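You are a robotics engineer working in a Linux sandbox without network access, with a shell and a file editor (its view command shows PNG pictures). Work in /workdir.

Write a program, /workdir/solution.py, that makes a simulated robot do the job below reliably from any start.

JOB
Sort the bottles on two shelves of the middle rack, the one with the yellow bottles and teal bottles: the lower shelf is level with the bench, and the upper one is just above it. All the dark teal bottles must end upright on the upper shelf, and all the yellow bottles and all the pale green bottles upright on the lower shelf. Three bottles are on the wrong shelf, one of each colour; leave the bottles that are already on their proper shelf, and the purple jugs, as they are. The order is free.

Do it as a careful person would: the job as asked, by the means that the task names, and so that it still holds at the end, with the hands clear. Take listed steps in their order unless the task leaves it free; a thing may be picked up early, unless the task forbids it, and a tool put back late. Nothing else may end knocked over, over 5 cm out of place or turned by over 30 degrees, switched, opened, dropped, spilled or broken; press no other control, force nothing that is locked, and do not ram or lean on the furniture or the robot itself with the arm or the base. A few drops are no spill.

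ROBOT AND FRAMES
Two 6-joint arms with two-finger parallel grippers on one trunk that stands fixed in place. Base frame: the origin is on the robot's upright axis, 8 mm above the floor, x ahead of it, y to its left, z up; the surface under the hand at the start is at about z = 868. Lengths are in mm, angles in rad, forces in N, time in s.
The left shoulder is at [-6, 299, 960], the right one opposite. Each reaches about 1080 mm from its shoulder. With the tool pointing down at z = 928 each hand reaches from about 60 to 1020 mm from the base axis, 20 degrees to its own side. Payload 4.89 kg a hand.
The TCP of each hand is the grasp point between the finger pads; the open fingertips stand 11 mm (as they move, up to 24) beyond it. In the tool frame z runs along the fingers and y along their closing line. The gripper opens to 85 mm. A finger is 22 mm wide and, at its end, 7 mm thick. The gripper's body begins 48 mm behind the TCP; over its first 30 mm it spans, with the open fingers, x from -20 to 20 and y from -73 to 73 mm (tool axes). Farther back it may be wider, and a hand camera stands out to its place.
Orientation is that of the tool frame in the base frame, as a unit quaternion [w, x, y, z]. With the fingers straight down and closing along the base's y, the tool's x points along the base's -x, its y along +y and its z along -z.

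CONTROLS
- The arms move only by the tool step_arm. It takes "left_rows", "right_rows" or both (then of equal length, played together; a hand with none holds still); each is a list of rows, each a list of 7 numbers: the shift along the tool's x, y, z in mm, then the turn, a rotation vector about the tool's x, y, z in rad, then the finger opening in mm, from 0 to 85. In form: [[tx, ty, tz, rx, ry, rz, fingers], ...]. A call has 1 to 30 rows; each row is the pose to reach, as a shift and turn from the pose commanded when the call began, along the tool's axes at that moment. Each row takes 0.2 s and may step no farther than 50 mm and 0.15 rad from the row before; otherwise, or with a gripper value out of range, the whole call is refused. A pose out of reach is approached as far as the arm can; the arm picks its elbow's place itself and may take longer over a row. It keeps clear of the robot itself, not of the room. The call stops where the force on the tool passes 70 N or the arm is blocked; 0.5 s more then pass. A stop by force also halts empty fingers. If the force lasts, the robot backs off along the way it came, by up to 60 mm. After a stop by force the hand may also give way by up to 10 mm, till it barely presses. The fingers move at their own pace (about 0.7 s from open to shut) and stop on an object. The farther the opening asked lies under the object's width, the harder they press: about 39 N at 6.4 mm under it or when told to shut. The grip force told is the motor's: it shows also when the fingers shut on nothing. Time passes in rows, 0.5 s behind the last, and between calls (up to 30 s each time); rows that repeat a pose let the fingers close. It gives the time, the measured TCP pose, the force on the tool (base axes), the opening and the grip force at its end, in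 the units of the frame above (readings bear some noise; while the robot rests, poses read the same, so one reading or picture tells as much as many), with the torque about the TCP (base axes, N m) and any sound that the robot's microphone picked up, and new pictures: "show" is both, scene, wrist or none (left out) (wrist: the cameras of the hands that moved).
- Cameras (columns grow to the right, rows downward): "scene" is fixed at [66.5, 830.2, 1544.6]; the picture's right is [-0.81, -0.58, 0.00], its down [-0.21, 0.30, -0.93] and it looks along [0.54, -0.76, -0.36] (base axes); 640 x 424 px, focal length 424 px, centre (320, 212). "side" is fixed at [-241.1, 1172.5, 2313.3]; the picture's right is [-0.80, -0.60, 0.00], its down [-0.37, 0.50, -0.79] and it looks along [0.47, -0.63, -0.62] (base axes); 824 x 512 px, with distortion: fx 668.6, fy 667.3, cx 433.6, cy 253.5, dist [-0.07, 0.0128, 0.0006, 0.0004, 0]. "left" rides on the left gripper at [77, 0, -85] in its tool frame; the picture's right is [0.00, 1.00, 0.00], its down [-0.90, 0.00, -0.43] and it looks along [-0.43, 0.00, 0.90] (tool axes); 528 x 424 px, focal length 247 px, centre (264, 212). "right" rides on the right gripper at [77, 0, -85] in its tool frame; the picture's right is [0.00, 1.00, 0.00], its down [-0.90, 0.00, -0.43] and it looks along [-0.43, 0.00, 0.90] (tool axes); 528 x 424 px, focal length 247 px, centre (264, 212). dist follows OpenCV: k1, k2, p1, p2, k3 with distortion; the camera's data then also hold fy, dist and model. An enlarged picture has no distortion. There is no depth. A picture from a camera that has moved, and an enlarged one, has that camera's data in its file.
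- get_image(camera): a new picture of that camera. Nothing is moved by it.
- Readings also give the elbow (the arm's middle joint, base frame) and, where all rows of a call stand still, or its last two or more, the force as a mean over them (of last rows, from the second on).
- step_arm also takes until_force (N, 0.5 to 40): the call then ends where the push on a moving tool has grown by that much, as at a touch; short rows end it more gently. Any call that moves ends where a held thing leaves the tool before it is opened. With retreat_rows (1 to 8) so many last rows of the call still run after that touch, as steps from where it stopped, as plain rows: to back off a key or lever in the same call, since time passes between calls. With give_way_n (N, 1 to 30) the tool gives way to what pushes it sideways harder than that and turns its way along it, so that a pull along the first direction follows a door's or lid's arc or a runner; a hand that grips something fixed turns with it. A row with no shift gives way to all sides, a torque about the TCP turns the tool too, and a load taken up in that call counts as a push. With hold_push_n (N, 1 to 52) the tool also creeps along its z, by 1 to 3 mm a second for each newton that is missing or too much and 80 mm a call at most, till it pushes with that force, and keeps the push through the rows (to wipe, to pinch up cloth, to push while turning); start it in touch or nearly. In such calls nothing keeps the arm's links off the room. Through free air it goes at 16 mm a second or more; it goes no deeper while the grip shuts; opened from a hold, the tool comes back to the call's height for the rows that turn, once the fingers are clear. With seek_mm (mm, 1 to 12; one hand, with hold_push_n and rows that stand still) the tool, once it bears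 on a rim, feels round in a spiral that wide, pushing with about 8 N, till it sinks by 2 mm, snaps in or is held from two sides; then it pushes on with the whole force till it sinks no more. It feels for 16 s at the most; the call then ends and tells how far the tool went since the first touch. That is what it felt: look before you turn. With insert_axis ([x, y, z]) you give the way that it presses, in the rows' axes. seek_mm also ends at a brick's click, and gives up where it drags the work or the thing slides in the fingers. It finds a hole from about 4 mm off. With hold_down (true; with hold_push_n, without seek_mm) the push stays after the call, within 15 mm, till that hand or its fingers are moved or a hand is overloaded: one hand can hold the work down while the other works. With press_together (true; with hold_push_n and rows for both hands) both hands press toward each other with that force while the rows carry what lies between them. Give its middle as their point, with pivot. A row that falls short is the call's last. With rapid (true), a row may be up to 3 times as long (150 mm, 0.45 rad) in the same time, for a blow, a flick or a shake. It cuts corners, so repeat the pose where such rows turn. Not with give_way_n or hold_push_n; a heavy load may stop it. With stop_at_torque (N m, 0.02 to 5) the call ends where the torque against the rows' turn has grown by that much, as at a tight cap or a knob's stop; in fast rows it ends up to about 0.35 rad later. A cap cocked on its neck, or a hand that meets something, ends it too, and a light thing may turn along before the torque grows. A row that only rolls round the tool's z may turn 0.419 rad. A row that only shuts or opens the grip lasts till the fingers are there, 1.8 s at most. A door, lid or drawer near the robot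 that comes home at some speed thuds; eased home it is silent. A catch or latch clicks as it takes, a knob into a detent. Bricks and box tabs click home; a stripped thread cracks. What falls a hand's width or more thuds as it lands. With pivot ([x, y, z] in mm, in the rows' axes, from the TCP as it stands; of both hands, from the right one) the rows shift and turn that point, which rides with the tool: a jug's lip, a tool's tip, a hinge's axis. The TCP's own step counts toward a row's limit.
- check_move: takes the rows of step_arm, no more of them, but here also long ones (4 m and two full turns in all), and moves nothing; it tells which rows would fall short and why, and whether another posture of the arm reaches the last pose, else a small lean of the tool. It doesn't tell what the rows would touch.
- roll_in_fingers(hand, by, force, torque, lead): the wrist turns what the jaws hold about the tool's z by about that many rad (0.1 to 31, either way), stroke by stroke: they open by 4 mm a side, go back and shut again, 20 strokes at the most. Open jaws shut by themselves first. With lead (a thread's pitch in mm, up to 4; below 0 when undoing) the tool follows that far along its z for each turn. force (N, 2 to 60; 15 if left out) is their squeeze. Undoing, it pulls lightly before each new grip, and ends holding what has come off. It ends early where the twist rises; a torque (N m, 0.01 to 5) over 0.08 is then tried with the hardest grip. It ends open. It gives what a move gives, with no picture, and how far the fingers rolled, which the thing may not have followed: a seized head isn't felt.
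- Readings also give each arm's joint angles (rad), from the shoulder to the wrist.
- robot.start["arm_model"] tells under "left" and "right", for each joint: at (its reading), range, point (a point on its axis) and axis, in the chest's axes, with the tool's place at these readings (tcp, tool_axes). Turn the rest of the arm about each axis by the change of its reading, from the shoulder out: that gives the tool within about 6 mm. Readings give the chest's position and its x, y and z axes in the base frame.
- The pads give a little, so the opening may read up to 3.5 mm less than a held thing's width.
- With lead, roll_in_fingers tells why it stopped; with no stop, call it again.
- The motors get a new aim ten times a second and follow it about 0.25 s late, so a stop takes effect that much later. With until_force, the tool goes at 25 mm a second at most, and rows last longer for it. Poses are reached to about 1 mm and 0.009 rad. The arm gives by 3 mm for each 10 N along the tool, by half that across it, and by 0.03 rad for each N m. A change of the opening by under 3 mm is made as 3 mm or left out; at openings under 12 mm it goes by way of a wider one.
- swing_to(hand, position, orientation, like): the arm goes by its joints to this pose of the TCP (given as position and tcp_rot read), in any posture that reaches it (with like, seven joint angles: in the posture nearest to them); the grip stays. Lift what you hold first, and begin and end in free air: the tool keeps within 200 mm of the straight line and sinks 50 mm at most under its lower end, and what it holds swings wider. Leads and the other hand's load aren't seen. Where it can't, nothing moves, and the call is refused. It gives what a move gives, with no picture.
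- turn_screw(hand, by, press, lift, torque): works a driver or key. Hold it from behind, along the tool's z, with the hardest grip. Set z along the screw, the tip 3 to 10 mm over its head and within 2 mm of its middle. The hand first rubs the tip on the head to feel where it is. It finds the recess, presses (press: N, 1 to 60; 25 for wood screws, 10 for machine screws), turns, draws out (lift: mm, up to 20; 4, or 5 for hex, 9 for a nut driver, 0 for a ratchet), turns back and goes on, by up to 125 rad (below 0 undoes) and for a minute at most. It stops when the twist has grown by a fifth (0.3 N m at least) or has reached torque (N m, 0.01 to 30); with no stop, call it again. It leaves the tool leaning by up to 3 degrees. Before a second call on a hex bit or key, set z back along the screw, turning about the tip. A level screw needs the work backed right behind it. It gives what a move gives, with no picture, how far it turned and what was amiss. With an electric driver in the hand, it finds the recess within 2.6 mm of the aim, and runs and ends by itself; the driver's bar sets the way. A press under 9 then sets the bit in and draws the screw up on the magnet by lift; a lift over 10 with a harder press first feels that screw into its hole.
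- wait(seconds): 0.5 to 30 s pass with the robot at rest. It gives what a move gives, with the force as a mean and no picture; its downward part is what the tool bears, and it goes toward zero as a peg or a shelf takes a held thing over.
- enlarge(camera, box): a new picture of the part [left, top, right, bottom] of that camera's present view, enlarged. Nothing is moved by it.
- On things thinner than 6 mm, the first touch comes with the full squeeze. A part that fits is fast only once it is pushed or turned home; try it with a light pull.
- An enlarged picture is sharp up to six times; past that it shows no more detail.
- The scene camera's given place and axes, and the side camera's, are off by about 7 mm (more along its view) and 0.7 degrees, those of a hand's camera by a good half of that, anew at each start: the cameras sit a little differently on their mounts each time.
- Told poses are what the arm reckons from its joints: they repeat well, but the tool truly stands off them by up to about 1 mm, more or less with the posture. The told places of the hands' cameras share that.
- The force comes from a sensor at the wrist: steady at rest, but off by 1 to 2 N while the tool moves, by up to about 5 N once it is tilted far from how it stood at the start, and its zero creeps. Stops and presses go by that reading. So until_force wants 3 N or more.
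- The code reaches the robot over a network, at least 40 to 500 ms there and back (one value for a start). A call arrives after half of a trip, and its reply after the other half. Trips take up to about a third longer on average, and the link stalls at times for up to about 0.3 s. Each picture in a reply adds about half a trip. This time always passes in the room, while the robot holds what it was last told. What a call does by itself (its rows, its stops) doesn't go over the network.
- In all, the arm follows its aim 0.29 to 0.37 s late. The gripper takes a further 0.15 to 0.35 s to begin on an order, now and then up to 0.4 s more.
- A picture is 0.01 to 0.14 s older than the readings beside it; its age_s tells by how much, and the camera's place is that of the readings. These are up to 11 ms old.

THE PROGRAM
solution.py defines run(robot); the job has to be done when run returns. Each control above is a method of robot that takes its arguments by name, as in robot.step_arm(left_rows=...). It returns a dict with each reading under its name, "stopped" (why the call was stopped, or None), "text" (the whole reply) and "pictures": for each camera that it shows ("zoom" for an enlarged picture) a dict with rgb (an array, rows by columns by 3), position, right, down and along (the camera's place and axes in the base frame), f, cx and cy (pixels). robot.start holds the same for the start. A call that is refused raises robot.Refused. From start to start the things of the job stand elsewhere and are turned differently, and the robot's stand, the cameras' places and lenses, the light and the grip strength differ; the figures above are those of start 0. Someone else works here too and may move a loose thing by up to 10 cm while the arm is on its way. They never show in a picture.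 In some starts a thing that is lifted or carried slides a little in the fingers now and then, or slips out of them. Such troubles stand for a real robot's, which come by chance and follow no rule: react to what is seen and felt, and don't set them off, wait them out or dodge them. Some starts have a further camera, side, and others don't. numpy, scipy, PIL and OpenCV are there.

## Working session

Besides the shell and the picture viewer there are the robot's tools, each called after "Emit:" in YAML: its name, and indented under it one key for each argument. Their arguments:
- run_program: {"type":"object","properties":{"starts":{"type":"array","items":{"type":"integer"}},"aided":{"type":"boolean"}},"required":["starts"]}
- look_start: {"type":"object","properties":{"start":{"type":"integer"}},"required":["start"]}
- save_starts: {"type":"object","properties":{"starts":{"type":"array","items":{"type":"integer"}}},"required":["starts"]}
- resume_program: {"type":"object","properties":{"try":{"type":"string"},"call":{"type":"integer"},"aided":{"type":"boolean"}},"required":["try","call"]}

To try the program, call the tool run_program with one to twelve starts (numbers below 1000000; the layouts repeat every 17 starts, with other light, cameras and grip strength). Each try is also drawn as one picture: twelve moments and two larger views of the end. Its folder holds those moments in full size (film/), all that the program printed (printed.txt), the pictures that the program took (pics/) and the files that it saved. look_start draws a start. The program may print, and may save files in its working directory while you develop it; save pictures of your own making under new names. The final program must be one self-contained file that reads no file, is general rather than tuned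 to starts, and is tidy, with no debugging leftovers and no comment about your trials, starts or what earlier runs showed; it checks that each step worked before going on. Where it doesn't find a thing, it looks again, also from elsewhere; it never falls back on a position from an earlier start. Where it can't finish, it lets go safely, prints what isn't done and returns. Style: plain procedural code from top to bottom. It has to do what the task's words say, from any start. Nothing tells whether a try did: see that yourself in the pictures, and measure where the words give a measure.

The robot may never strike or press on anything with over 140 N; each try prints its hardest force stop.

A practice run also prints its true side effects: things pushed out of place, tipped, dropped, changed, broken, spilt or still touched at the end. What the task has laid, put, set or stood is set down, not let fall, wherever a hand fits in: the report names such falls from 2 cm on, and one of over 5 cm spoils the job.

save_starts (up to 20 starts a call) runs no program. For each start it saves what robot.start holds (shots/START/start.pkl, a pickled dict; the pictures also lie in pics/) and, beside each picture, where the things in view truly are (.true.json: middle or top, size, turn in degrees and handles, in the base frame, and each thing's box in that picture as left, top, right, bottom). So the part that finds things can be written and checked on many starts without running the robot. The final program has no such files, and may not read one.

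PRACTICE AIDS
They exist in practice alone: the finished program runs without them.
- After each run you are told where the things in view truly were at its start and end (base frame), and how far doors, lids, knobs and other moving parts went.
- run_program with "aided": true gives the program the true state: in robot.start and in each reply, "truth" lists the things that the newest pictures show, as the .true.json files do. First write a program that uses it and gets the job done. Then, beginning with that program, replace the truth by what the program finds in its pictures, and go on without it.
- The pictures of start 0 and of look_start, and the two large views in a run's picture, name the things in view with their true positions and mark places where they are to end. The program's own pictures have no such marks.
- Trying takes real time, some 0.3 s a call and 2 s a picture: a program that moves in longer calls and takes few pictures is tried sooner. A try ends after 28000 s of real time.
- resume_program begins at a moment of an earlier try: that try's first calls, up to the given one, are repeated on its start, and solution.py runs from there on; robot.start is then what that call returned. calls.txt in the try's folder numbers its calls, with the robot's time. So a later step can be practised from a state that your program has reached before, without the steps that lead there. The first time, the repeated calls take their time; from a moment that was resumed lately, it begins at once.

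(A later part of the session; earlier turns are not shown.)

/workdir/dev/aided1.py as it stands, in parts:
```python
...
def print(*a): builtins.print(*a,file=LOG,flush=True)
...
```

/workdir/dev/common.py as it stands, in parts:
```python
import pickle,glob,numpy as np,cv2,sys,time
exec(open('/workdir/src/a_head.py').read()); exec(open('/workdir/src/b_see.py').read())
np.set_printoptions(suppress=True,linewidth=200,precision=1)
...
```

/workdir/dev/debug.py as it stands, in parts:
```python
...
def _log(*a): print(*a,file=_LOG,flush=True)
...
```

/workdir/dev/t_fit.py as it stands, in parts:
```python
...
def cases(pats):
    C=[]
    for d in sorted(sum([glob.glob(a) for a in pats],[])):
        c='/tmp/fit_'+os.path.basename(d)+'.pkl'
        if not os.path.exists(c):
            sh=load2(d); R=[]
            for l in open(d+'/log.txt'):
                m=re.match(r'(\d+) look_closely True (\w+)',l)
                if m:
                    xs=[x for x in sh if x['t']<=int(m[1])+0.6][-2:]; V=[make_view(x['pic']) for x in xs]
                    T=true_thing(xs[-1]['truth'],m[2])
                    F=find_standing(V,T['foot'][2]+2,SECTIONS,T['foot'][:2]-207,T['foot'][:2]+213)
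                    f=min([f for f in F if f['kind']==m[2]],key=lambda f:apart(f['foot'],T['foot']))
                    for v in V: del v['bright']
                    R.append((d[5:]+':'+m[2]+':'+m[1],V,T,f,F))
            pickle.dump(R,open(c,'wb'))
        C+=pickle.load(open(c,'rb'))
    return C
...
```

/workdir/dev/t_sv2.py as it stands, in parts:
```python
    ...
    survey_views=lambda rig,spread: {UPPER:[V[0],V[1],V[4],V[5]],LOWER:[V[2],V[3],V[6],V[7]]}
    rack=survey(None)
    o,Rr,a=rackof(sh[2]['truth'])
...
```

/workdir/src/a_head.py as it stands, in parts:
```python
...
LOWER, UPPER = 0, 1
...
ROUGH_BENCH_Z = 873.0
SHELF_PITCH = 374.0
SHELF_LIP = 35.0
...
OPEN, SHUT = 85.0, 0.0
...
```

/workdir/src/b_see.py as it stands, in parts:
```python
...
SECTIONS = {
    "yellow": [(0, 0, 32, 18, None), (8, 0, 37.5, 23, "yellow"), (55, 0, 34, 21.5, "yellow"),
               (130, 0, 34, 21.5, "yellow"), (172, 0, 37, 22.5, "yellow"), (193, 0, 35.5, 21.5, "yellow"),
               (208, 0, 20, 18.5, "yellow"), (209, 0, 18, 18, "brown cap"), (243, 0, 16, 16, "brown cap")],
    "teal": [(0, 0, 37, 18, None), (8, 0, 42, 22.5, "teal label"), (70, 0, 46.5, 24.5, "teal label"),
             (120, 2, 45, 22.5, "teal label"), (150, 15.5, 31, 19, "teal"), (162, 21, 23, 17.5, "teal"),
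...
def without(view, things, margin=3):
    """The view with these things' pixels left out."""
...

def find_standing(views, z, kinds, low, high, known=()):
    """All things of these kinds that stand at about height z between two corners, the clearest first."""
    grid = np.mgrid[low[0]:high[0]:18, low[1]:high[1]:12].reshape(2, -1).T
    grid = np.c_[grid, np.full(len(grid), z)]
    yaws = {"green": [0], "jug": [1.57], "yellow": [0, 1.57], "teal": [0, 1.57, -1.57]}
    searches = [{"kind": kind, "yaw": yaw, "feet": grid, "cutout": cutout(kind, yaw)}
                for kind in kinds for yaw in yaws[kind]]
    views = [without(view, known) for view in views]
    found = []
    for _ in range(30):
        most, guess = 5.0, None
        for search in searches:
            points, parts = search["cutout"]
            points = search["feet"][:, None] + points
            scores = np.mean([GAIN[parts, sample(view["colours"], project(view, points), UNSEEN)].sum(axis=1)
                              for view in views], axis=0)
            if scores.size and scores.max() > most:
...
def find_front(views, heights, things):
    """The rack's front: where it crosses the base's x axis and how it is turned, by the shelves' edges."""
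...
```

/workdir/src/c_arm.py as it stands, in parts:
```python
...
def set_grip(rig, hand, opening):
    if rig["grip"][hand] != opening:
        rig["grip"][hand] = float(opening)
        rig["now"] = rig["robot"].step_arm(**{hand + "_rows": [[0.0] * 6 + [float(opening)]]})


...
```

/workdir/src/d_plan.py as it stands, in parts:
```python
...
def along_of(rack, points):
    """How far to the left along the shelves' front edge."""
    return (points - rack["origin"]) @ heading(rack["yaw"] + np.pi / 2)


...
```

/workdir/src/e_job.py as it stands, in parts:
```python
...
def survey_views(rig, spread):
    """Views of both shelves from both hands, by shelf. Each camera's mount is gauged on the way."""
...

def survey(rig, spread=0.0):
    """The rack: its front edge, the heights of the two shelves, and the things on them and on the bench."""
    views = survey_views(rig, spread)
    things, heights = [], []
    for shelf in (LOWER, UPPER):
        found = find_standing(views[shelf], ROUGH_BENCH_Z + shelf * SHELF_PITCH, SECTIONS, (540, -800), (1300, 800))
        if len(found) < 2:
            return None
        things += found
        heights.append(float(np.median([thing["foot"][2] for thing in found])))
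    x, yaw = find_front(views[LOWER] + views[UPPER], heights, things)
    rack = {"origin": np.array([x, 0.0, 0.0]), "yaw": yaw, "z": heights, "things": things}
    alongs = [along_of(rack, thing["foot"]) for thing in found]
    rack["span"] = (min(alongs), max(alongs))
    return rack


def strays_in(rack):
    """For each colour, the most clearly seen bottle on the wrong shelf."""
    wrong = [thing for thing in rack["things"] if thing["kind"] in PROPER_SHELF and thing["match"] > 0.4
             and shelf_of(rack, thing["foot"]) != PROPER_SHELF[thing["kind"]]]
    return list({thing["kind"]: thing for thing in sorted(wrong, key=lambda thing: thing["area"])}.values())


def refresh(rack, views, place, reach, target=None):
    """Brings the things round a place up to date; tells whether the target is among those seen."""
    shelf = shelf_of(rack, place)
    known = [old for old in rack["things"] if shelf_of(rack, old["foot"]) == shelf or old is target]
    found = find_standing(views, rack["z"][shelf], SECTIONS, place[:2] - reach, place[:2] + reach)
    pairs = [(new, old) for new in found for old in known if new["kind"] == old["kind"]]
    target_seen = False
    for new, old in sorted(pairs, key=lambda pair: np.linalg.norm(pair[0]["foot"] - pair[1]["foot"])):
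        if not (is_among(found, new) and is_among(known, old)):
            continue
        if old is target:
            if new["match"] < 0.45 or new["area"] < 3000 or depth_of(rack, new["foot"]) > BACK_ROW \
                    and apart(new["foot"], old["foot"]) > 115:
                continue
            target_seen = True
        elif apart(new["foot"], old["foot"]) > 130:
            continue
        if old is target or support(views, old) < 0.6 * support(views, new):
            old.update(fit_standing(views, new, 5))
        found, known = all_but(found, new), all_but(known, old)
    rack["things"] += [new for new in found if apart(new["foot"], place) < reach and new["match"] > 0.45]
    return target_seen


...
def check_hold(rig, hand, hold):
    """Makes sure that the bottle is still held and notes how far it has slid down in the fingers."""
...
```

Emit:
run_program:
  starts: [40,41,43,44,46,48,49,52]
  aided: true

```text
start 40: the program ran to its end; ended at 340 s after 155 calls; force stops 0; side effects: none; picture: runs/016_start40/film.png
truly, at the start (base frame, mm): bathroom cleaner bottle middle [725.0, 133.0, 1358.0], turned 146.0 degrees; centre rack third shelf top [888.0, 78.0, 871.0], turned -86.0 degrees; toilet cleaner bottle middle [757.0, 285.0, 964.0], turned 105.0 degrees; centre rack fourth shelf top [888.0, 78.0, 1245.0], turned -86.0 degrees; bleach bottle middle [746.0, -92.0, 1345.0], turned -164.0 degrees; price card middle [680.0, 280.0, 1577.0], turned -86.0 degrees; bleach cap middle [746.0, -92.0, 1440.0], turned -164.0 degrees; bathroom cleaner cap middle [725.0, 133.0, 1470.0], turned 146.0 degrees; price card middle [720.0, -252.0, 1578.0], turned -86.0 degrees; toilet cleaner cap middle [732.0, 328.0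, 1438.0], turned -89.0 degrees; toilet cleaner bottle middle [733.0, 307.0, 1338.0], turned -89.0 degrees; floor cleaner cap middle [783.0, -273.0, 1484.0], turned -94.0 degrees; lemon washing powder box middle [746.0, -137.0, 1708.0], turned -85.0 degrees
truly, at the end (base frame, mm): bathroom cleaner bottle middle [777.0, 295.0, 984.0], turned -177.0 degrees; centre rack third shelf top [888.0, 78.0, 871.0], turned -86.0 degrees; toilet cleaner bottle middle [777.0, -21.0, 1338.0], turned 166.0 degrees; centre rack fourth shelf top [888.0, 78.0, 1245.0], turned -86.0 degrees; bleach bottle middle [771.0, 67.0, 971.0], turned -165.0 degrees; toilet cleaner cap middle [732.0, 458.0, 1438.0], turned -90.0 degrees; price card middle [668.0, 437.0, 1208.0], turned -86.0 degrees; toilet cleaner bottle middle [732.0, 438.0, 1338.0], turned -90.0 degrees; toilet cleaner cap middle [732.0, 328.0, 1438.0], turned -89.0 degrees; spray bottle trigger middle [663.0, -588.0, 1096.0], turned to -0.0 degrees (shut 0.0, open 20.0); toilet cleaner bottle middle [733.0, 307.0, 1338.0], turned -89.0 degrees; price card middle [727.0, -354.0, 1210.0], turned -86.0 degrees; price card middle [680.0, 280.0, 1577.0], turned -86.0 degrees; lavender washing powder box middle [700.0, 476.0, 1708.0], turned -86.0 degrees; bathroom cleaner cap middle [726.0, 453.0, 1096.0], turned -82.0 degrees; floor cleaner jug middle [783.0, -278.0, 1366.0], turned -94.0 degrees
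truly, parts that move: spray bottle trigger turns from 0 (shut) to 20 (open) degrees: -0 at the start, -0 to -0 on the way, -0 at the end
Trying again: the green bottle slipped out
Trying again: the yellow bottle slipped out
Done: the green bottle stands on the lower shelf.
Done: the yellow bottle stands on the lower shelf.
Done: the teal bottle stands on the upper shelf.

start 41: the program ran to its end; ended at 351 s after 201 calls; force stops 0; side effects: none; picture: runs/016_start41/film.png
truly, at the start (base frame, mm): bathroom cleaner bottle middle [753.0, 89.0, 1355.0], turned -148.0 degrees; centre rack third shelf top [884.0, -26.0, 868.0], turned -89.0 degrees; toilet cleaner bottle middle [770.0, 140.0, 961.0], turned -82.0 degrees; centre rack fourth shelf top [884.0, -26.0, 1242.0], turned -89.0 degrees; bleach bottle middle [822.0, -183.0, 1342.0], turned 105.0 degrees; price card middle [688.0, 187.0, 1575.0], turned -89.0 degrees; toilet cleaner cap middle [743.0, 232.0, 1436.0], turned -92.0 degrees; bathroom cleaner cap middle [753.0, 89.0, 1467.0], turned -148.0 degrees; price card middle [697.0, -346.0, 1575.0], turned -89.0 degrees; toilet cleaner bottle middle [742.0, 211.0, 1335.0], turned -92.0 degrees; lemon washing powder box middle [729.0, -79.0, 1705.0], turned -89.0 degrees; lemon washing powder box middle [725.0, 75.0, 1705.0], turned -90.0 degrees; lavender washing powder box middle [724.0, 228.0, 1705.0], turned -88.0 degrees; toilet cleaner cap middle [750.0, 362.0, 1436.0], turned -93.0 degrees; lemon washing powder box middle [730.0, -233.0, 1705.0], turned -88.0 degrees
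truly, at the end (base frame, mm): bathroom cleaner bottle middle [764.0, -23.0, 981.0], turned -179.0 degrees; centre rack third shelf top [884.0, -26.0, 868.0], turned -89.0 degrees; toilet cleaner bottle middle [765.0, 51.0, 1335.0], turned -5.0 degrees; centre rack fourth shelf top [884.0, -26.0, 1242.0], turned -89.0 degrees; bleach bottle middle [767.0, 112.0, 968.0], turned 108.0 degrees; price card middle [699.0, -448.0, 1207.0], turned -89.0 degrees; toilet cleaner cap middle [750.0, 362.0, 1436.0], turned -93.0 degrees; floor cleaner jug middle [758.0, -376.0, 1363.0], turned -97.0 degrees; price card middle [697.0, -346.0, 1575.0], turned -89.0 degrees; floor cleaner cap middle [759.0, -371.0, 1481.0], turned -97.0 degrees; price card middle [686.0, 345.0, 1206.0], turned -89.0 degrees; toilet cleaner bottle middle [749.0, 342.0, 1335.0], turned -93.0 degrees; spray bottle trigger middle [621.0, -678.0, 1093.0], turned to -0.0 degrees (shut 0.0, open 20.0); toilet cleaner cap middle [743.0, 232.0, 1436.0], turned -92.0 degrees; lavender washing powder box middle [720.0, 382.0, 1705.0], turned -89.0 degrees; lavender washing powder box middle [735.0, -393.0, 1705.0], turned -90.0 degrees
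truly, parts that move: spray bottle trigger turns from 0 (shut) to 20 (open) degrees: -0 at the start, -0 to -0 on the way, -0 at the end
Trying again: the yellow bottle slipped out
Trying again: the yellow bottle slipped out
Done: the green bottle stands on the lower shelf.
Done: the yellow bottle stands on the lower shelf.
Done: the teal bottle stands on the upper shelf.

start 43: the program ran to its end; ended at 220 s after 122 calls; force stops 0; side effects: none; picture: runs/016_start43/film.png
truly, at the start (base frame, mm): bathroom cleaner bottle middle [779.0, -42.0, 1360.0], turned -59.0 degrees; centre rack third shelf top [909.0, -93.0, 873.0], turned -92.0 degrees; toilet cleaner bottle middle [801.0, 118.0, 966.0], turned -168.0 degrees; bleach bottle middle [803.0, -252.0, 1347.0], turned -22.0 degrees; price card middle [725.0, 131.0, 1579.0], turned -92.0 degrees; toilet cleaner cap middle [783.0, 173.0, 1441.0], turned -95.0 degrees; bathroom cleaner cap middle [779.0, -42.0, 1472.0], turned -59.0 degrees; price card middle [704.0, -401.0, 1580.0], turned -92.0 degrees; toilet cleaner bottle middle [781.0, 152.0, 1340.0], turned -95.0 degrees
truly, at the end (base frame, mm): bathroom cleaner bottle middle [790.0, -37.0, 986.0], turned -95.0 degrees; centre rack third shelf top [909.0, -93.0, 873.0], turned -92.0 degrees; toilet cleaner bottle middle [790.0, -66.0, 1340.0], turned -176.0 degrees; centre rack fourth shelf top [909.0, -93.0, 1247.0], turned -92.0 degrees; bleach bottle middle [796.0, 98.0, 973.0], turned -14.0 degrees; price card middle [700.0, -504.0, 1212.0], turned -92.0 degrees; floor cleaner jug middle [764.0, -435.0, 1368.0], turned -100.0 degrees; price card middle [704.0, -401.0, 1580.0], turned -92.0 degrees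; floor cleaner cap middle [765.0, -430.0, 1486.0], turned -100.0 degrees; spray bottle trigger middle [609.0, -729.0, 1098.0], turned to -0.0 degrees (shut 0.0, open 20.0); price card middle [732.0, 289.0, 1210.0], turned -92.0 degrees; toilet cleaner cap middle [797.0, 303.0, 1441.0], turned -96.0 degrees; lavender washing powder box middle [739.0, -451.0, 1710.0], turned -93.0 degrees; toilet cleaner bottle middle [795.0, 282.0, 1340.0], turned -96.0 degrees
truly, parts that move: spray bottle trigger turns from 0 (shut) to 20 (open) degrees: -0 at the start, -0 to -0 on the way, -0 at the end
Trying again: the yellow bottle slipped out
Trying again: the teal bottle slipped out
Done: the green bottle stands on the lower shelf.
Done: the yellow bottle stands on the lower shelf.
Done: the teal bottle stands on the upper shelf.

start 44: the program ran to its end; ended at 263 s after 124 calls; force stops 0; side effects: none; picture: runs/016_start44/film.png
truly, at the start (base frame, mm): bathroom cleaner bottle middle [744.0, 157.0, 1369.0], turned -167.0 degrees; centre rack third shelf top [875.0, 29.0, 882.0], turned -87.0 degrees; toilet cleaner bottle middle [754.0, 229.0, 976.0], turned 159.0 degrees; centre rack fourth shelf top [875.0, 29.0, 1256.0], turned -87.0 degrees; bleach bottle middle [753.0, -137.0, 1357.0], turned 70.0 degrees; price card middle [672.0, 235.0, 1589.0], turned -87.0 degrees; price card middle [701.0, -297.0, 1590.0], turned -87.0 degrees; bleach cap middle [753.0, -137.0, 1452.0], turned 70.0 degrees; toilet cleaner cap middle [725.0, 282.0, 1450.0], turned -90.0 degrees; bathroom cleaner cap middle [744.0, 157.0, 1482.0], turned -167.0 degrees; toilet cleaner bottle middle [725.0, 261.0, 1350.0], turned -90.0 degrees; floor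 cleaner cap middle [763.0, -320.0, 1495.0], turned -95.0 degrees; lemon washing powder box middle [729.0, -183.0, 1719.0], turned -86.0 degrees; lemon washing powder box middle [723.0, -29.0, 1719.0], turned -87.0 degrees; toilet cleaner cap middle [727.0, 413.0, 1450.0], turned -91.0 degrees
truly, at the end (base frame, mm): bathroom cleaner bottle middle [773.0, 243.0, 995.0], turned -177.0 degrees; centre rack third shelf top [875.0, 29.0, 882.0], turned -87.0 degrees; toilet cleaner bottle middle [758.0, 17.0, 1350.0], turned 172.0 degrees; bleach bottle middle [755.0, 15.0, 983.0], turned 76.0 degrees; toilet cleaner cap middle [727.0, 413.0, 1450.0], turned -91.0 degrees; price card middle [663.0, 393.0, 1220.0], turned -87.0 degrees; toilet cleaner bottle middle [727.0, 392.0, 1350.0], turned -91.0 degrees; price card middle [706.0, -400.0, 1221.0], turned -87.0 degrees; spray bottle trigger middle [637.0, -632.0, 1107.0], turned to -0.0 degrees (shut 0.0, open 20.0); toilet cleaner cap middle [725.0, 282.0, 1450.0], turned -90.0 degrees; floor cleaner jug middle [763.0, -325.0, 1378.0], turned -95.0 degrees; price card middle [701.0, -297.0, 1590.0], turned -87.0 degrees; floor cleaner cap middle [763.0, -320.0, 1495.0], turned -95.0 degrees; toilet cleaner bottle middle [725.0, 261.0, 1350.0], turned -90.0 degrees; lavender washing powder box middle [696.0, 431.0, 1719.0], turned -87.0 degrees; price card middle [672.0, 235.0, 1589.0], turned -87.0 degrees
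truly, parts that move: spray bottle trigger turns from 0 (shut) to 20 (open) degrees: -0 at the start, -0 to -0 on the way, -0 at the end
Trying again: the teal bottle slipped out
Trying again: the yellow bottle slipped out
Done: the green bottle stands on the lower shelf.
Done: the yellow bottle stands on the lower shelf.
Done: the teal bottle stands on the upper shelf.

start 46: the program ran to its end; ended at 301 s after 173 calls; force stops 0; side effects: none; picture: runs/016_start46/film.png
truly, at the start (base frame, mm): bathroom cleaner bottle middle [737.0, -25.0, 1369.0], turned -82.0 degrees; centre rack third shelf top [900.0, -98.0, 882.0], turned -96.0 degrees; toilet cleaner bottle middle [817.0, 77.0, 975.0], turned -95.0 degrees; centre rack fourth shelf top [900.0, -98.0, 1256.0], turned -96.0 degrees; bleach bottle middle [785.0, -251.0, 1356.0], turned -26.0 degrees; price card middle [745.0, 293.0, 1219.0], turned -96.0 degrees; toilet cleaner bottle middle [808.0, 283.0, 1349.0], turned -100.0 degrees; bathroom cleaner cap middle [805.0, 299.0, 1107.0], turned -92.0 degrees; toilet cleaner bottle middle [787.0, 154.0, 1349.0], turned -99.0 degrees; toilet cleaner cap middle [790.0, 174.0, 1450.0], turned -99.0 degrees; toilet cleaner cap middle [812.0, 303.0, 1450.0], turned -100.0 degrees; bathroom cleaner bottle middle [805.0, 299.0, 995.0], turned -92.0 degrees; toilet cleaner cap middle [819.0, 97.0, 1076.0], turned -95.0 degrees; price card middle [678.0, -394.0, 1589.0], turned -96.0 degrees; bathroom cleaner cap middle [737.0, -25.0, 1481.0], turned -82.0 degrees; price card middle [730.0, 136.0, 1588.0], turned -96.0 degrees
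truly, at the end (base frame, mm): bathroom cleaner bottle middle [796.0, 52.0, 995.0], turned -91.0 degrees; centre rack third shelf top [900.0, -98.0, 882.0], turned -96.0 degrees; toilet cleaner bottle middle [801.0, -177.0, 1349.0], turned -179.0 degrees; centre rack fourth shelf top [900.0, -98.0, 1256.0], turned -96.0 degrees; bleach bottle middle [784.0, -84.0, 982.0], turned -18.0 degrees; price card middle [668.0, -496.0, 1221.0], turned -96.0 degrees; floor cleaner jug middle [736.0, -432.0, 1377.0], turned -104.0 degrees; floor cleaner cap middle [737.0, -426.0, 1495.0], turned -104.0 degrees; price card middle [678.0, -394.0, 1589.0], turned -96.0 degrees; spray bottle trigger middle [565.0, -716.0, 1107.0], turned to -0.0 degrees (shut 0.0, open 20.0); lavender washing powder box middle [710.0, -446.0, 1719.0], turned -96.0 degrees; price card middle [745.0, 293.0, 1219.0], turned -96.0 degrees; toilet cleaner cap middle [812.0, 303.0, 1450.0], turned -100.0 degrees
truly, parts that move: spray bottle trigger turns from 0 (shut) to 20 (open) degrees: -0 at the start, -0 to -0 on the way, -0 at the end
Trying again: the green bottle slipped out
Trying again: the teal bottle slipped out
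Done: the green bottle stands on the lower shelf.
Done: the yellow bottle stands on the lower shelf.
Done: the teal bottle stands on the upper shelf.

start 48: the program ran to its end; ended at 278 s after 162 calls; force stops 0; side effects: none; picture: runs/016_start48/film.png
truly, at the start (base frame, mm): bathroom cleaner bottle middle [832.0, 179.0, 1362.0], turned -168.0 degrees; centre rack third shelf top [945.0, 96.0, 875.0], turned -84.0 degrees; toilet cleaner bottle middle [822.0, 249.0, 968.0], turned -178.0 degrees; bleach bottle middle [862.0, -77.0, 1349.0], turned -14.0 degrees; price card middle [795.0, -340.0, 1214.0], turned -84.0 degrees; floor cleaner jug middle [849.0, -263.0, 1370.0], turned -92.0 degrees; spray bottle trigger middle [737.0, -576.0, 1100.0], turned to -0.0 degrees (shut 0.0, open 20.0); sponge middle [695.0, -154.0, 891.0]; floor cleaner cap middle [850.0, -76.0, 1114.0], turned -92.0 degrees; bleach cap middle [900.0, -287.0, 1071.0], turned -44.0 degrees; price card middle [733.0, 292.0, 1582.0], turned -84.0 degrees; floor cleaner cap middle [849.0, -258.0, 1488.0], turned -92.0 degrees; price card middle [785.0, -238.0, 1582.0], turned -84.0 degrees
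truly, at the end (base frame, mm): bathroom cleaner bottle middle [832.0, 309.0, 988.0], turned -174.0 degrees; centre rack third shelf top [945.0, 96.0, 875.0], turned -84.0 degrees; toilet cleaner bottle middle [834.0, 38.0, 1342.0], turned 168.0 degrees; centre rack fourth shelf top [945.0, 96.0, 1249.0], turned -84.0 degrees; bleach bottle middle [827.0, 84.0, 975.0], turned -24.0 degrees; price card middle [717.0, 450.0, 1213.0], turned -84.0 degrees; toilet cleaner cap middle [780.0, 472.0, 1443.0], turned -88.0 degrees; toilet cleaner bottle middle [781.0, 451.0, 1342.0], turned -88.0 degrees; toilet cleaner cap middle [784.0, 341.0, 1443.0], turned -87.0 degrees; toilet cleaner bottle middle [785.0, 321.0, 1342.0], turned -87.0 degrees; spray bottle trigger middle [737.0, -576.0, 1100.0], turned to -0.0 degrees (shut 0.0, open 20.0); price card middle [733.0, 292.0, 1582.0], turned -84.0 degrees; lavender washing powder box middle [748.0, 489.0, 1712.0], turned -84.0 degrees; price card middle [795.0, -340.0, 1214.0], turned -84.0 degrees
truly, parts that move: spray bottle trigger turns from 0 (shut) to 20 (open) degrees: -0 at the start, -0 to -0 on the way, -0 at the end
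Trying again: the yellow bottle slipped out
Trying again: the yellow bottle slipped out
Done: the green bottle stands on the lower shelf.
Done: the yellow bottle stands on the lower shelf.
Done: the teal bottle stands on the upper shelf.

start 49: the program ran to its end; ended at 312 s after 179 calls; force stops 0; side effects: none; picture: runs/016_start49/film.png
truly, at the start (base frame, mm): bathroom cleaner bottle middle [753.0, 95.0, 1369.0], turned 11.0 degrees; centre rack third shelf top [890.0, 24.0, 882.0], turned -85.0 degrees; toilet cleaner bottle middle [757.0, 188.0, 975.0], turned -120.0 degrees; centre rack fourth shelf top [890.0, 24.0, 1256.0], turned -85.0 degrees; bleach bottle middle [805.0, -147.0, 1356.0], turned -15.0 degrees; price card middle [734.0, -410.0, 1221.0], turned -85.0 degrees; floor cleaner jug middle [789.0, -334.0, 1377.0], turned -93.0 degrees; floor cleaner cap middle [793.0, -146.0, 1121.0], turned -93.0 degrees; price card middle [680.0, 224.0, 1589.0], turned -85.0 degrees; sponge middle [637.0, -223.0, 898.0]; bleach cap middle [840.0, -358.0, 1078.0], turned -45.0 degrees; floor cleaner cap middle [789.0, -328.0, 1495.0], turned -93.0 degrees; floor cleaner jug middle [792.0, -152.0, 1003.0], turned -93.0 degrees; bleach cap middle [805.0, -147.0, 1452.0], turned -15.0 degrees; bathroom cleaner cap middle [753.0, 95.0, 1481.0], turned 11.0 degrees; toilet cleaner cap middle [732.0, 272.0, 1450.0], turned -88.0 degrees
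truly, at the end (base frame, mm): bathroom cleaner bottle middle [779.0, 238.0, 995.0], turned 6.0 degrees; centre rack third shelf top [890.0, 24.0, 882.0], turned -85.0 degrees; toilet cleaner bottle middle [813.0, -90.0, 1349.0], turned -169.0 degrees; centre rack fourth shelf top [890.0, 24.0, 1256.0], turned -85.0 degrees; bleach bottle middle [778.0, 12.0, 982.0], turned -7.0 degrees; toilet cleaner cap middle [730.0, 403.0, 1450.0], turned -89.0 degrees; price card middle [666.0, 381.0, 1220.0], turned -85.0 degrees; toilet cleaner bottle middle [730.0, 382.0, 1349.0], turned -89.0 degrees; price card middle [734.0, -410.0, 1221.0], turned -85.0 degrees; spray bottle trigger middle [673.0, -645.0, 1107.0], turned to -0.0 degrees (shut 0.0, open 20.0); toilet cleaner cap middle [732.0, 272.0, 1450.0], turned -88.0 degrees; floor cleaner jug middle [789.0, -334.0, 1377.0], turned -93.0 degrees; toilet cleaner bottle middle [732.0, 251.0, 1349.0], turned -88.0 degrees; price card middle [725.0, -307.0, 1589.0], turned -85.0 degrees; floor cleaner cap middle [789.0, -328.0, 1495.0], turned -93.0 degrees; lavender washing powder box middle [698.0, 420.0, 1719.0], turned -85.0 degrees
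truly, parts that move: spray bottle trigger turns from 0 (shut) to 20 (open) degrees: -0 at the start, -0 to -0 on the way, -0 at the end
Trying again: the green bottle slipped out
Trying again: the yellow bottle slipped out
Done: the green bottle stands on the lower shelf.
Done: the yellow bottle stands on the lower shelf.
Done: the teal bottle stands on the upper shelf.

start 52: the program ran to its end; ended at 301 s after 174 calls; force stops 0; side effects: none; picture: runs/016_start52/film.png
truly, at the start (base frame, mm): bathroom cleaner bottle middle [741.0, -160.0, 1355.0], turned 76.0 degrees; centre rack third shelf top [897.0, -225.0, 868.0], turned -91.0 degrees; toilet cleaner bottle middle [802.0, -61.0, 961.0], turned 126.0 degrees; centre rack fourth shelf top [897.0, -225.0, 1242.0], turned -91.0 degrees; bleach bottle middle [851.0, -380.0, 1342.0], turned -82.0 degrees; price card middle [711.0, 152.0, 1205.0], turned -91.0 degrees; toilet cleaner bottle middle [774.0, 147.0, 1335.0], turned -95.0 degrees; bathroom cleaner cap middle [769.0, 162.0, 1093.0], turned -87.0 degrees; toilet cleaner cap middle [776.0, 167.0, 1436.0], turned -95.0 degrees; measuring jug middle [637.0, 454.0, 940.0], turned -91.0 degrees; toilet cleaner bottle middle [763.0, 16.0, 1335.0], turned -94.0 degrees; bathroom cleaner bottle middle [769.0, 162.0, 981.0], turned -87.0 degrees; toilet cleaner cap middle [765.0, 37.0, 1436.0], turned -94.0 degrees; bathroom cleaner cap middle [741.0, -160.0, 1467.0], turned 76.0 degrees; price card middle [708.0, -6.0, 1574.0], turned -91.0 degrees
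truly, at the end (base frame, mm): bathroom cleaner bottle middle [783.0, -6.0, 981.0], turned 97.0 degrees; centre rack third shelf top [897.0, -225.0, 868.0], turned -91.0 degrees; toilet cleaner bottle middle [806.0, -304.0, 1335.0], turned 179.0 degrees; centre rack fourth shelf top [897.0, -225.0, 1242.0], turned -91.0 degrees; bleach bottle middle [807.0, -216.0, 968.0], turned -79.0 degrees; price card middle [700.0, -539.0, 1575.0], turned -91.0 degrees; floor cleaner jug middle [761.0, -571.0, 1363.0], turned -99.0 degrees; floor cleaner cap middle [761.0, -566.0, 1481.0], turned -99.0 degrees; price card middle [699.0, -641.0, 1207.0], turned -91.0 degrees; lavender washing powder box middle [736.0, -587.0, 1705.0], turned -91.0 degrees; lemon washing powder box middle [736.0, -427.0, 1705.0], turned -90.0 degrees
Trying again: the green bottle slipped out
Trying again: the teal bottle slipped out
Done: the green bottle stands on the lower shelf.
Done: the yellow bottle stands on the lower shelf.
Done: the teal bottle stands on the upper shelf.
```

```bash
cd /workdir && grep -h -E "FAULT|STOP" runs/016*/log.txt | cut -c1-120; grep -A4 FAULT runs/016_start52/log.txt | cut -c1-260
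```

```text
FAULT green [766.44  67.67 889.3 ] 70.11044475293575
FAULT yellow [ 724.    133.03 1265.16] 32.476843562954514
FAULT yellow [ 754.19   87.38 1262.89] 59.89950151654781
FAULT yellow [ 754.47   87.67 1264.23] 60.18406817744606
FAULT yellow [789.57 -40.11 888.78] 69.6890444721954
FAULT teal [ 789.67  -70.45 1262.49] 70.87994102134232
FAULT teal [ 753.44   16.44 1271.18] 70.01005245670625
FAULT yellow [769.1  240.67 896.42] 95.07410308305994
FAULT green [ 785.48 -251.91 1278.78] 92.67373434293658
FAULT teal [809.5   72.01 902.23] 83.58596571030304
FAULT yellow [640.48 290.86 916.79] -94.95595161050933
FAULT yellow [643.13 291.   895.82] -92.30839834295818
FAULT green [ 805.23 -145.7  1280.03] 85.96513526157588
FAULT yellow [ 753.67   95.81 1274.78] 57.79761623514588
FAULT green [ 849.88 -380.85 1264.12] 142.58869263097824
FAULT teal [616.19 -34.88 908.22] -95.24010444268686
FAULT green [ 849.88 -380.85 1264.12] 142.58869263097824
82 let_go 775,-379,1378   
87 look_closely True green(854,-380,1243 yaw 0 up 1.0 m 0.74)  TRUE 854,-379,1242 yaw 101 tilt 0 
87 next_move {worth:-33.28 thing:green(854,-380,1243 yaw 0 up 1.0 m 0.74) hand:right grip:854,-380,1357 pitch:0.00 yaw:-0.01 opening:85.00 turn:None spot:804,-215,867 spot_yaw:-0.01}   
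90 aim_error 0,1,0   TRUE 854,-379,1242 yaw 101 tilt 0 
--
FAULT teal [616.19 -34.88 908.22] -95.24010444268686
191 let_go 542,-26,996   
196 look_closely True teal(617,-36,868 yaw -6 up 1.0 m 0.89)  TRUE 620,-35,868 yaw -7 tilt 0 
196 next_move {worth:-40.15 thing:teal(617,-36,868 yaw -6 up 1.0 m 0.89) hand:right grip:617,-36,956 pitch:0.00 yaw:-0.11 opening:75.00 turn:None spot:803,-305,1241 spot_yaw:-0.01}   
199 aim_error 0,1,0   TRUE 620,-35,868 yaw -7 tilt 0 
```

View /workdir/runs/016_start52/film.png

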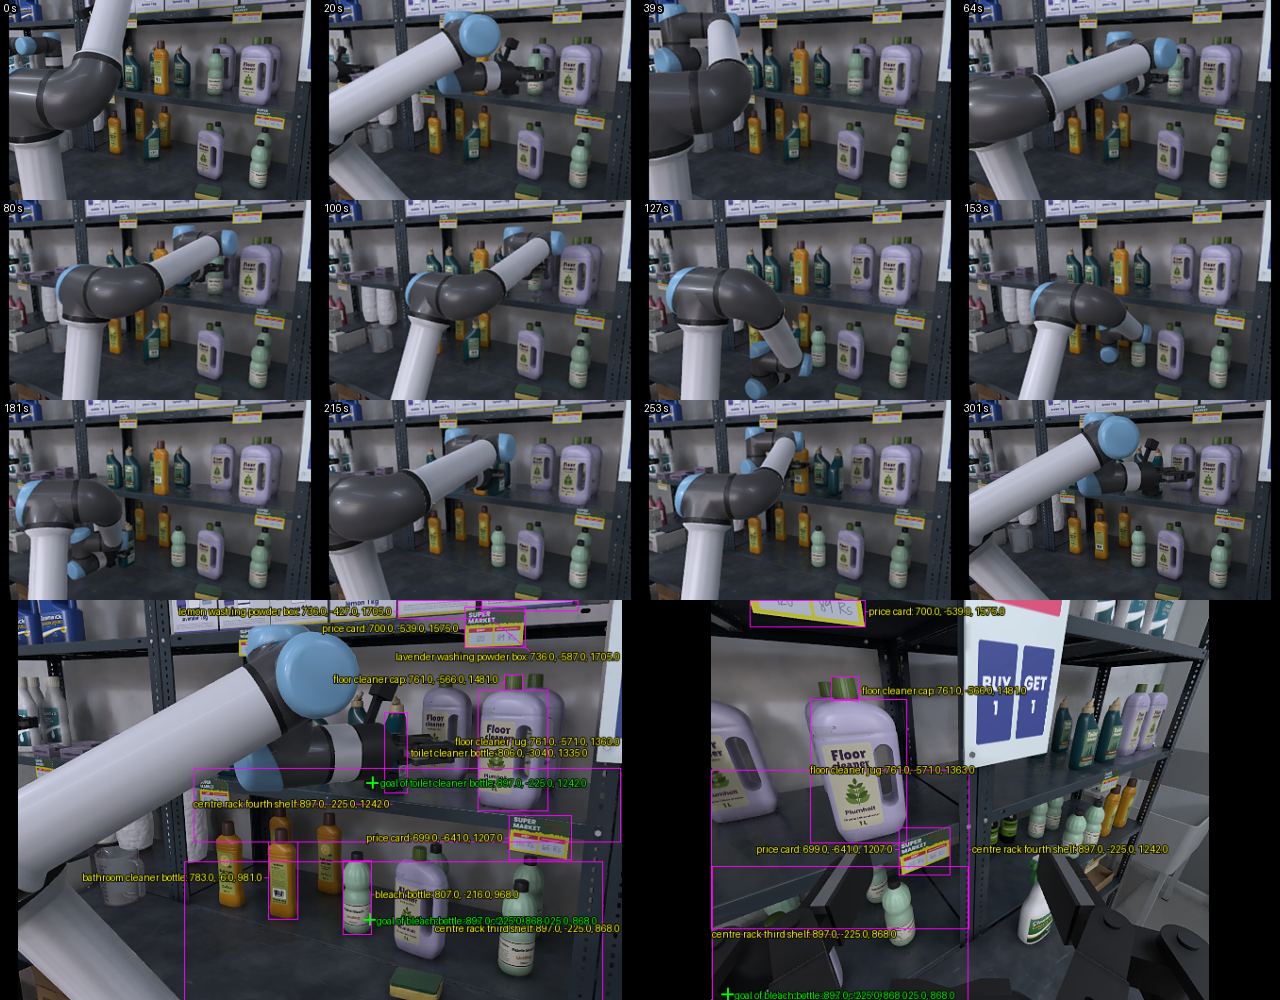

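```bash
cd /workdir && grep -H " survey " runs/01[2-6]*/log.txt | python3 -c "
import sys,re
for l in sys.stdin:
    m=re.search(r'span:\[(\S+) (\S+)\]',l); print(l[5:17].split('/')[0],round(float(m[2])-float(m[1])),end='; ')
"; echo; python3 dev/t_sv2.py runs/014_start53
```

```text
012_start0 770; 012_start11 769; 012_start13 776; 012_start16 767; 012_start18 731; 012_start19 769; 012_start21 767; 012_start22 720; 012_start23 761; 012_start24 717; 012_start25 720; 012_start27 769; 013_start17 765; 013_start20 721; 013_start26 752; 013_start28 756; 013_start29 754; 013_start30 780; 013_start31 726; 013_start32 764; 013_start33 716; 013_start34 770; 013_start35 727; 013_start36 770; 014_start37 769; 014_start38 774; 014_start39 765; 014_start42 718; 014_start45 775; 014_start47 720; 014_start50 720; 014_start53 764; 014_start64 759; 015_start100 763; 015_start101 717; 015_start102 767; 015_start103 772; 015_start104 779; 015_start105 775; 015_start106 765; 015_start107 761; 015_start108 773; 015_start109 771; 015_start110 769; 015_start111 757; 016_start40 762; 016_start41 776; 016_start43 770; 016_start44 772; 016_start46 780; 016_start48 764; 016_start49 761; 016_start52 763; 
runs/014_start53 701.5886815462779 707.1371104840092 0.1380000000000004 0.12217304763960307
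   jug [  65.4 -164.9    2.5] 0.71 21175
   teal [ 57.6 164.   -0.8] 0.89 9300
   yellow [260.8 190.7   0.5] 0.84 12952
   yellow [279.5 374.8  -1.9] 0.87 12503
   green [  92.9 -372.8    7.7] 0.74 10210
   yellow [ 52.1 385.2  -5.3] 0.98 6343
   green [ 272.4 -360.8    3.8] 0.68 5171
   green [ 255.6 -144.1    2.5] 0.56 3486
   jug [  45.7 -344.   377.6] 0.72 18023
   green [  80.4 -163.4  378.7] 0.74 10576
   yellow [ 44.1  68.1 376.1] 0.85 14379
   teal [ 42.8 237.4 371.8] 0.73 8591
   jug [ 266.8 -143.9  374.5] 0.51 11213
   teal [ 49.7 362.7 371. ] 0.80 4919
   teal [266.   84.  373.5] 0.42 4610
   teal [283.3 253.7 372.7] 0.40 3466
   jug [ 258.1 -351.3  376.9] 0.38 6139
   teal [253.8 412.8 366.8] 0.67 2554
```

View /workdir/pics/sv2.png

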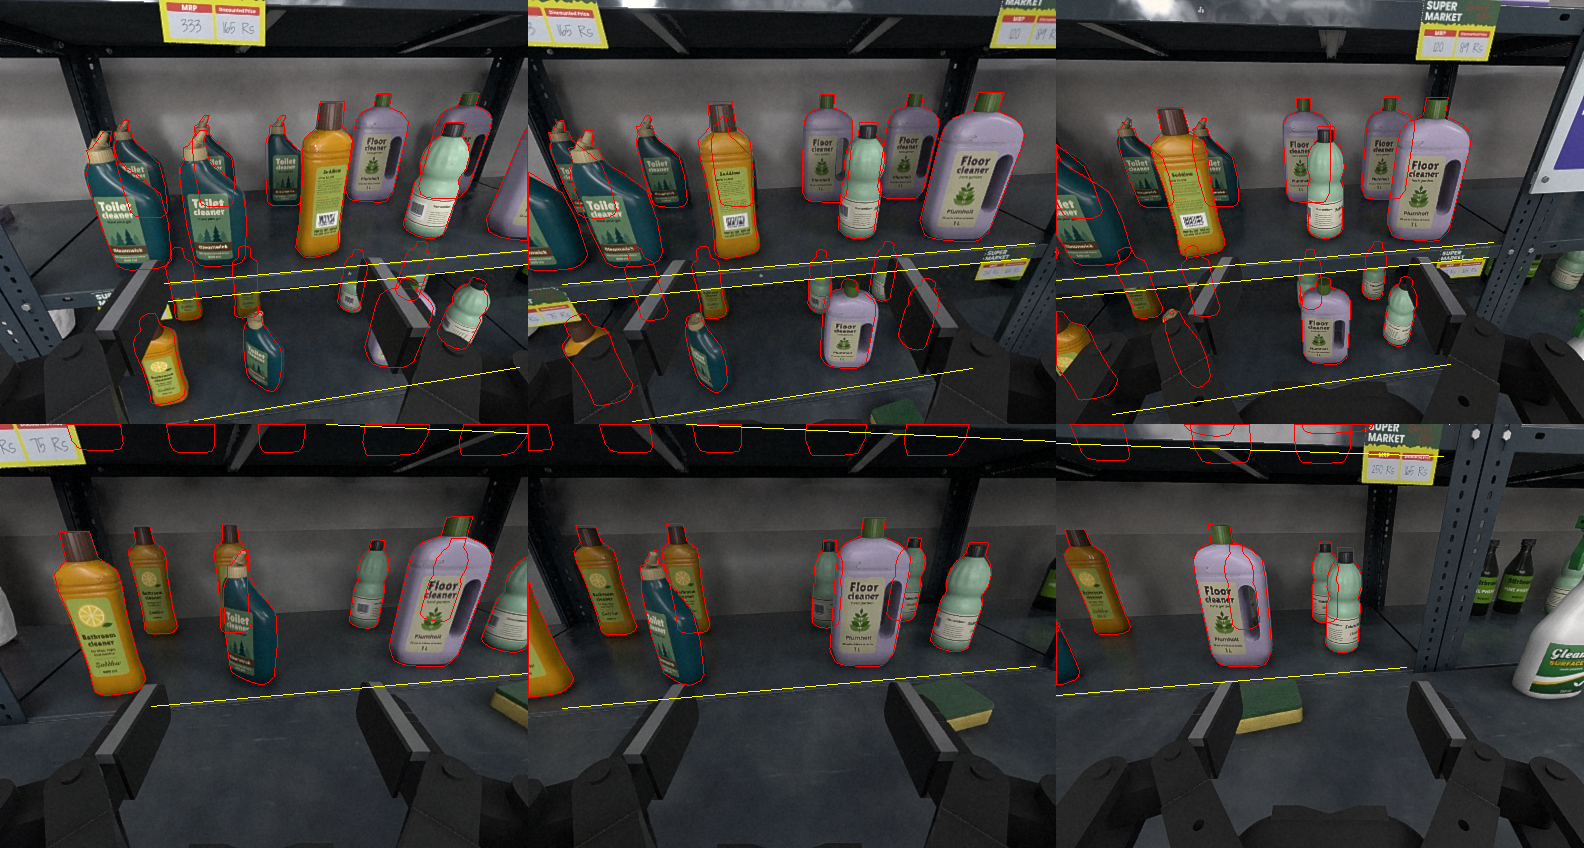

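```bash
cd /workdir && python3 - <<'EOF'
p='src/e_job.py'; s=open(p).read()
a=s.index('def survey(rig'); b=s.index('def strays_in')
s=s[:a]+'''def survey(rig, spread):
    """The middle rack: its front edge, the heights of the two shelves, the things on them and how far they range."""
    views = survey_views(rig, spread)
    rows = [find_standing(views[shelf], ROUGH_BENCH_Z + shelf * SHELF_PITCH, (540, -800), (1300, 800))
            for shelf in (LOWER, UPPER)]
    if min(map(len, rows)) < 2:
        return None
    heights = [float(np.median([thing["foot"][2] for thing in row])) for row in rows]
    things = rows[LOWER] + rows[UPPER]
    middle = np.average([thing["foot"][1] for thing in things], weights=[thing["area"] for thing in things])
    things = [thing for thing in things if abs(thing["foot"][1] - middle) < 0.6 * RACK_WIDTH]
    x, yaw = find_front(views[LOWER] + views[UPPER], heights, things)
    rack = {"origin": np.array([x, 0.0, 0.0]), "yaw": yaw, "z": heights, "things": things}
    alongs = sorted(along_of(rack, thing["foot"]) for thing in things)
    rack["span"] = (alongs[1], alongs[-2])
    return rack


'''+s[b:]
s=s.replace('rack["z"][shelf], SECTIONS, place','rack["z"][shelf], place')
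open(p,'w').write(s)
p='src/b_see.py'; s=open(p).read()
s=s.replace('''def find_standing(views, z, kinds, low, high, known=()):
    """All things of these kinds that stand at about height z between two corners, the clearest first."""''','''def find_standing(views, z, low, high):
    """All bottles and jugs that stand at about height z between two corners, the clearest first."""''')
s=s.replace('''for kind in kinds for yaw in yaws[kind]]
    views = [without(view, known) for view in views]
''','''for kind in SECTIONS for yaw in yaws[kind]]
''')
open(p,'w').write(s)
p='src/a_head.py'; s=open(p).read()
s=s.replace('''SHELF_PITCH = 374.0''','''RACK_WIDTH = 973.0
SHELF_PITCH = 374.0''')
open(p,'w').write(s)
EOF
sed -i 's/,SECTIONS,T/,T/' dev/t_fit.py; sed -i 's/survey(None)/survey(None,0)/' dev/t_sv2.py
cat > dev/fault2.py <<'EOF'


# ---- fault injection: a high drop
_cs=check_spot; _fz={}
def check_spot(rig,rack,plan,hold):
    if not _fz: _fz.update(n=0,at=int(rig['robot'].start['pictures']['scene']['rgb'].sum())%3)
    r=_cs(rig,rack,plan,hold) if hold['kind']=='teal' else None
    if _fz['n']==_fz['at']:
        _log('FAULT',hold['kind']); set_grip(rig,plan['hand'],OPEN); set_grip(rig,plan['hand'],SHUT); _fz['n']+=1; check_hold(rig,plan['hand'],hold)
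    _fz['n']+=1
    return _cs(rig,rack,plan,hold) if r is None else r
EOF
./build.sh debug fault2; python3 dev/moved.py runs/014* runs/016* 2>&1 | tail -20
```

```text
17 runs
```

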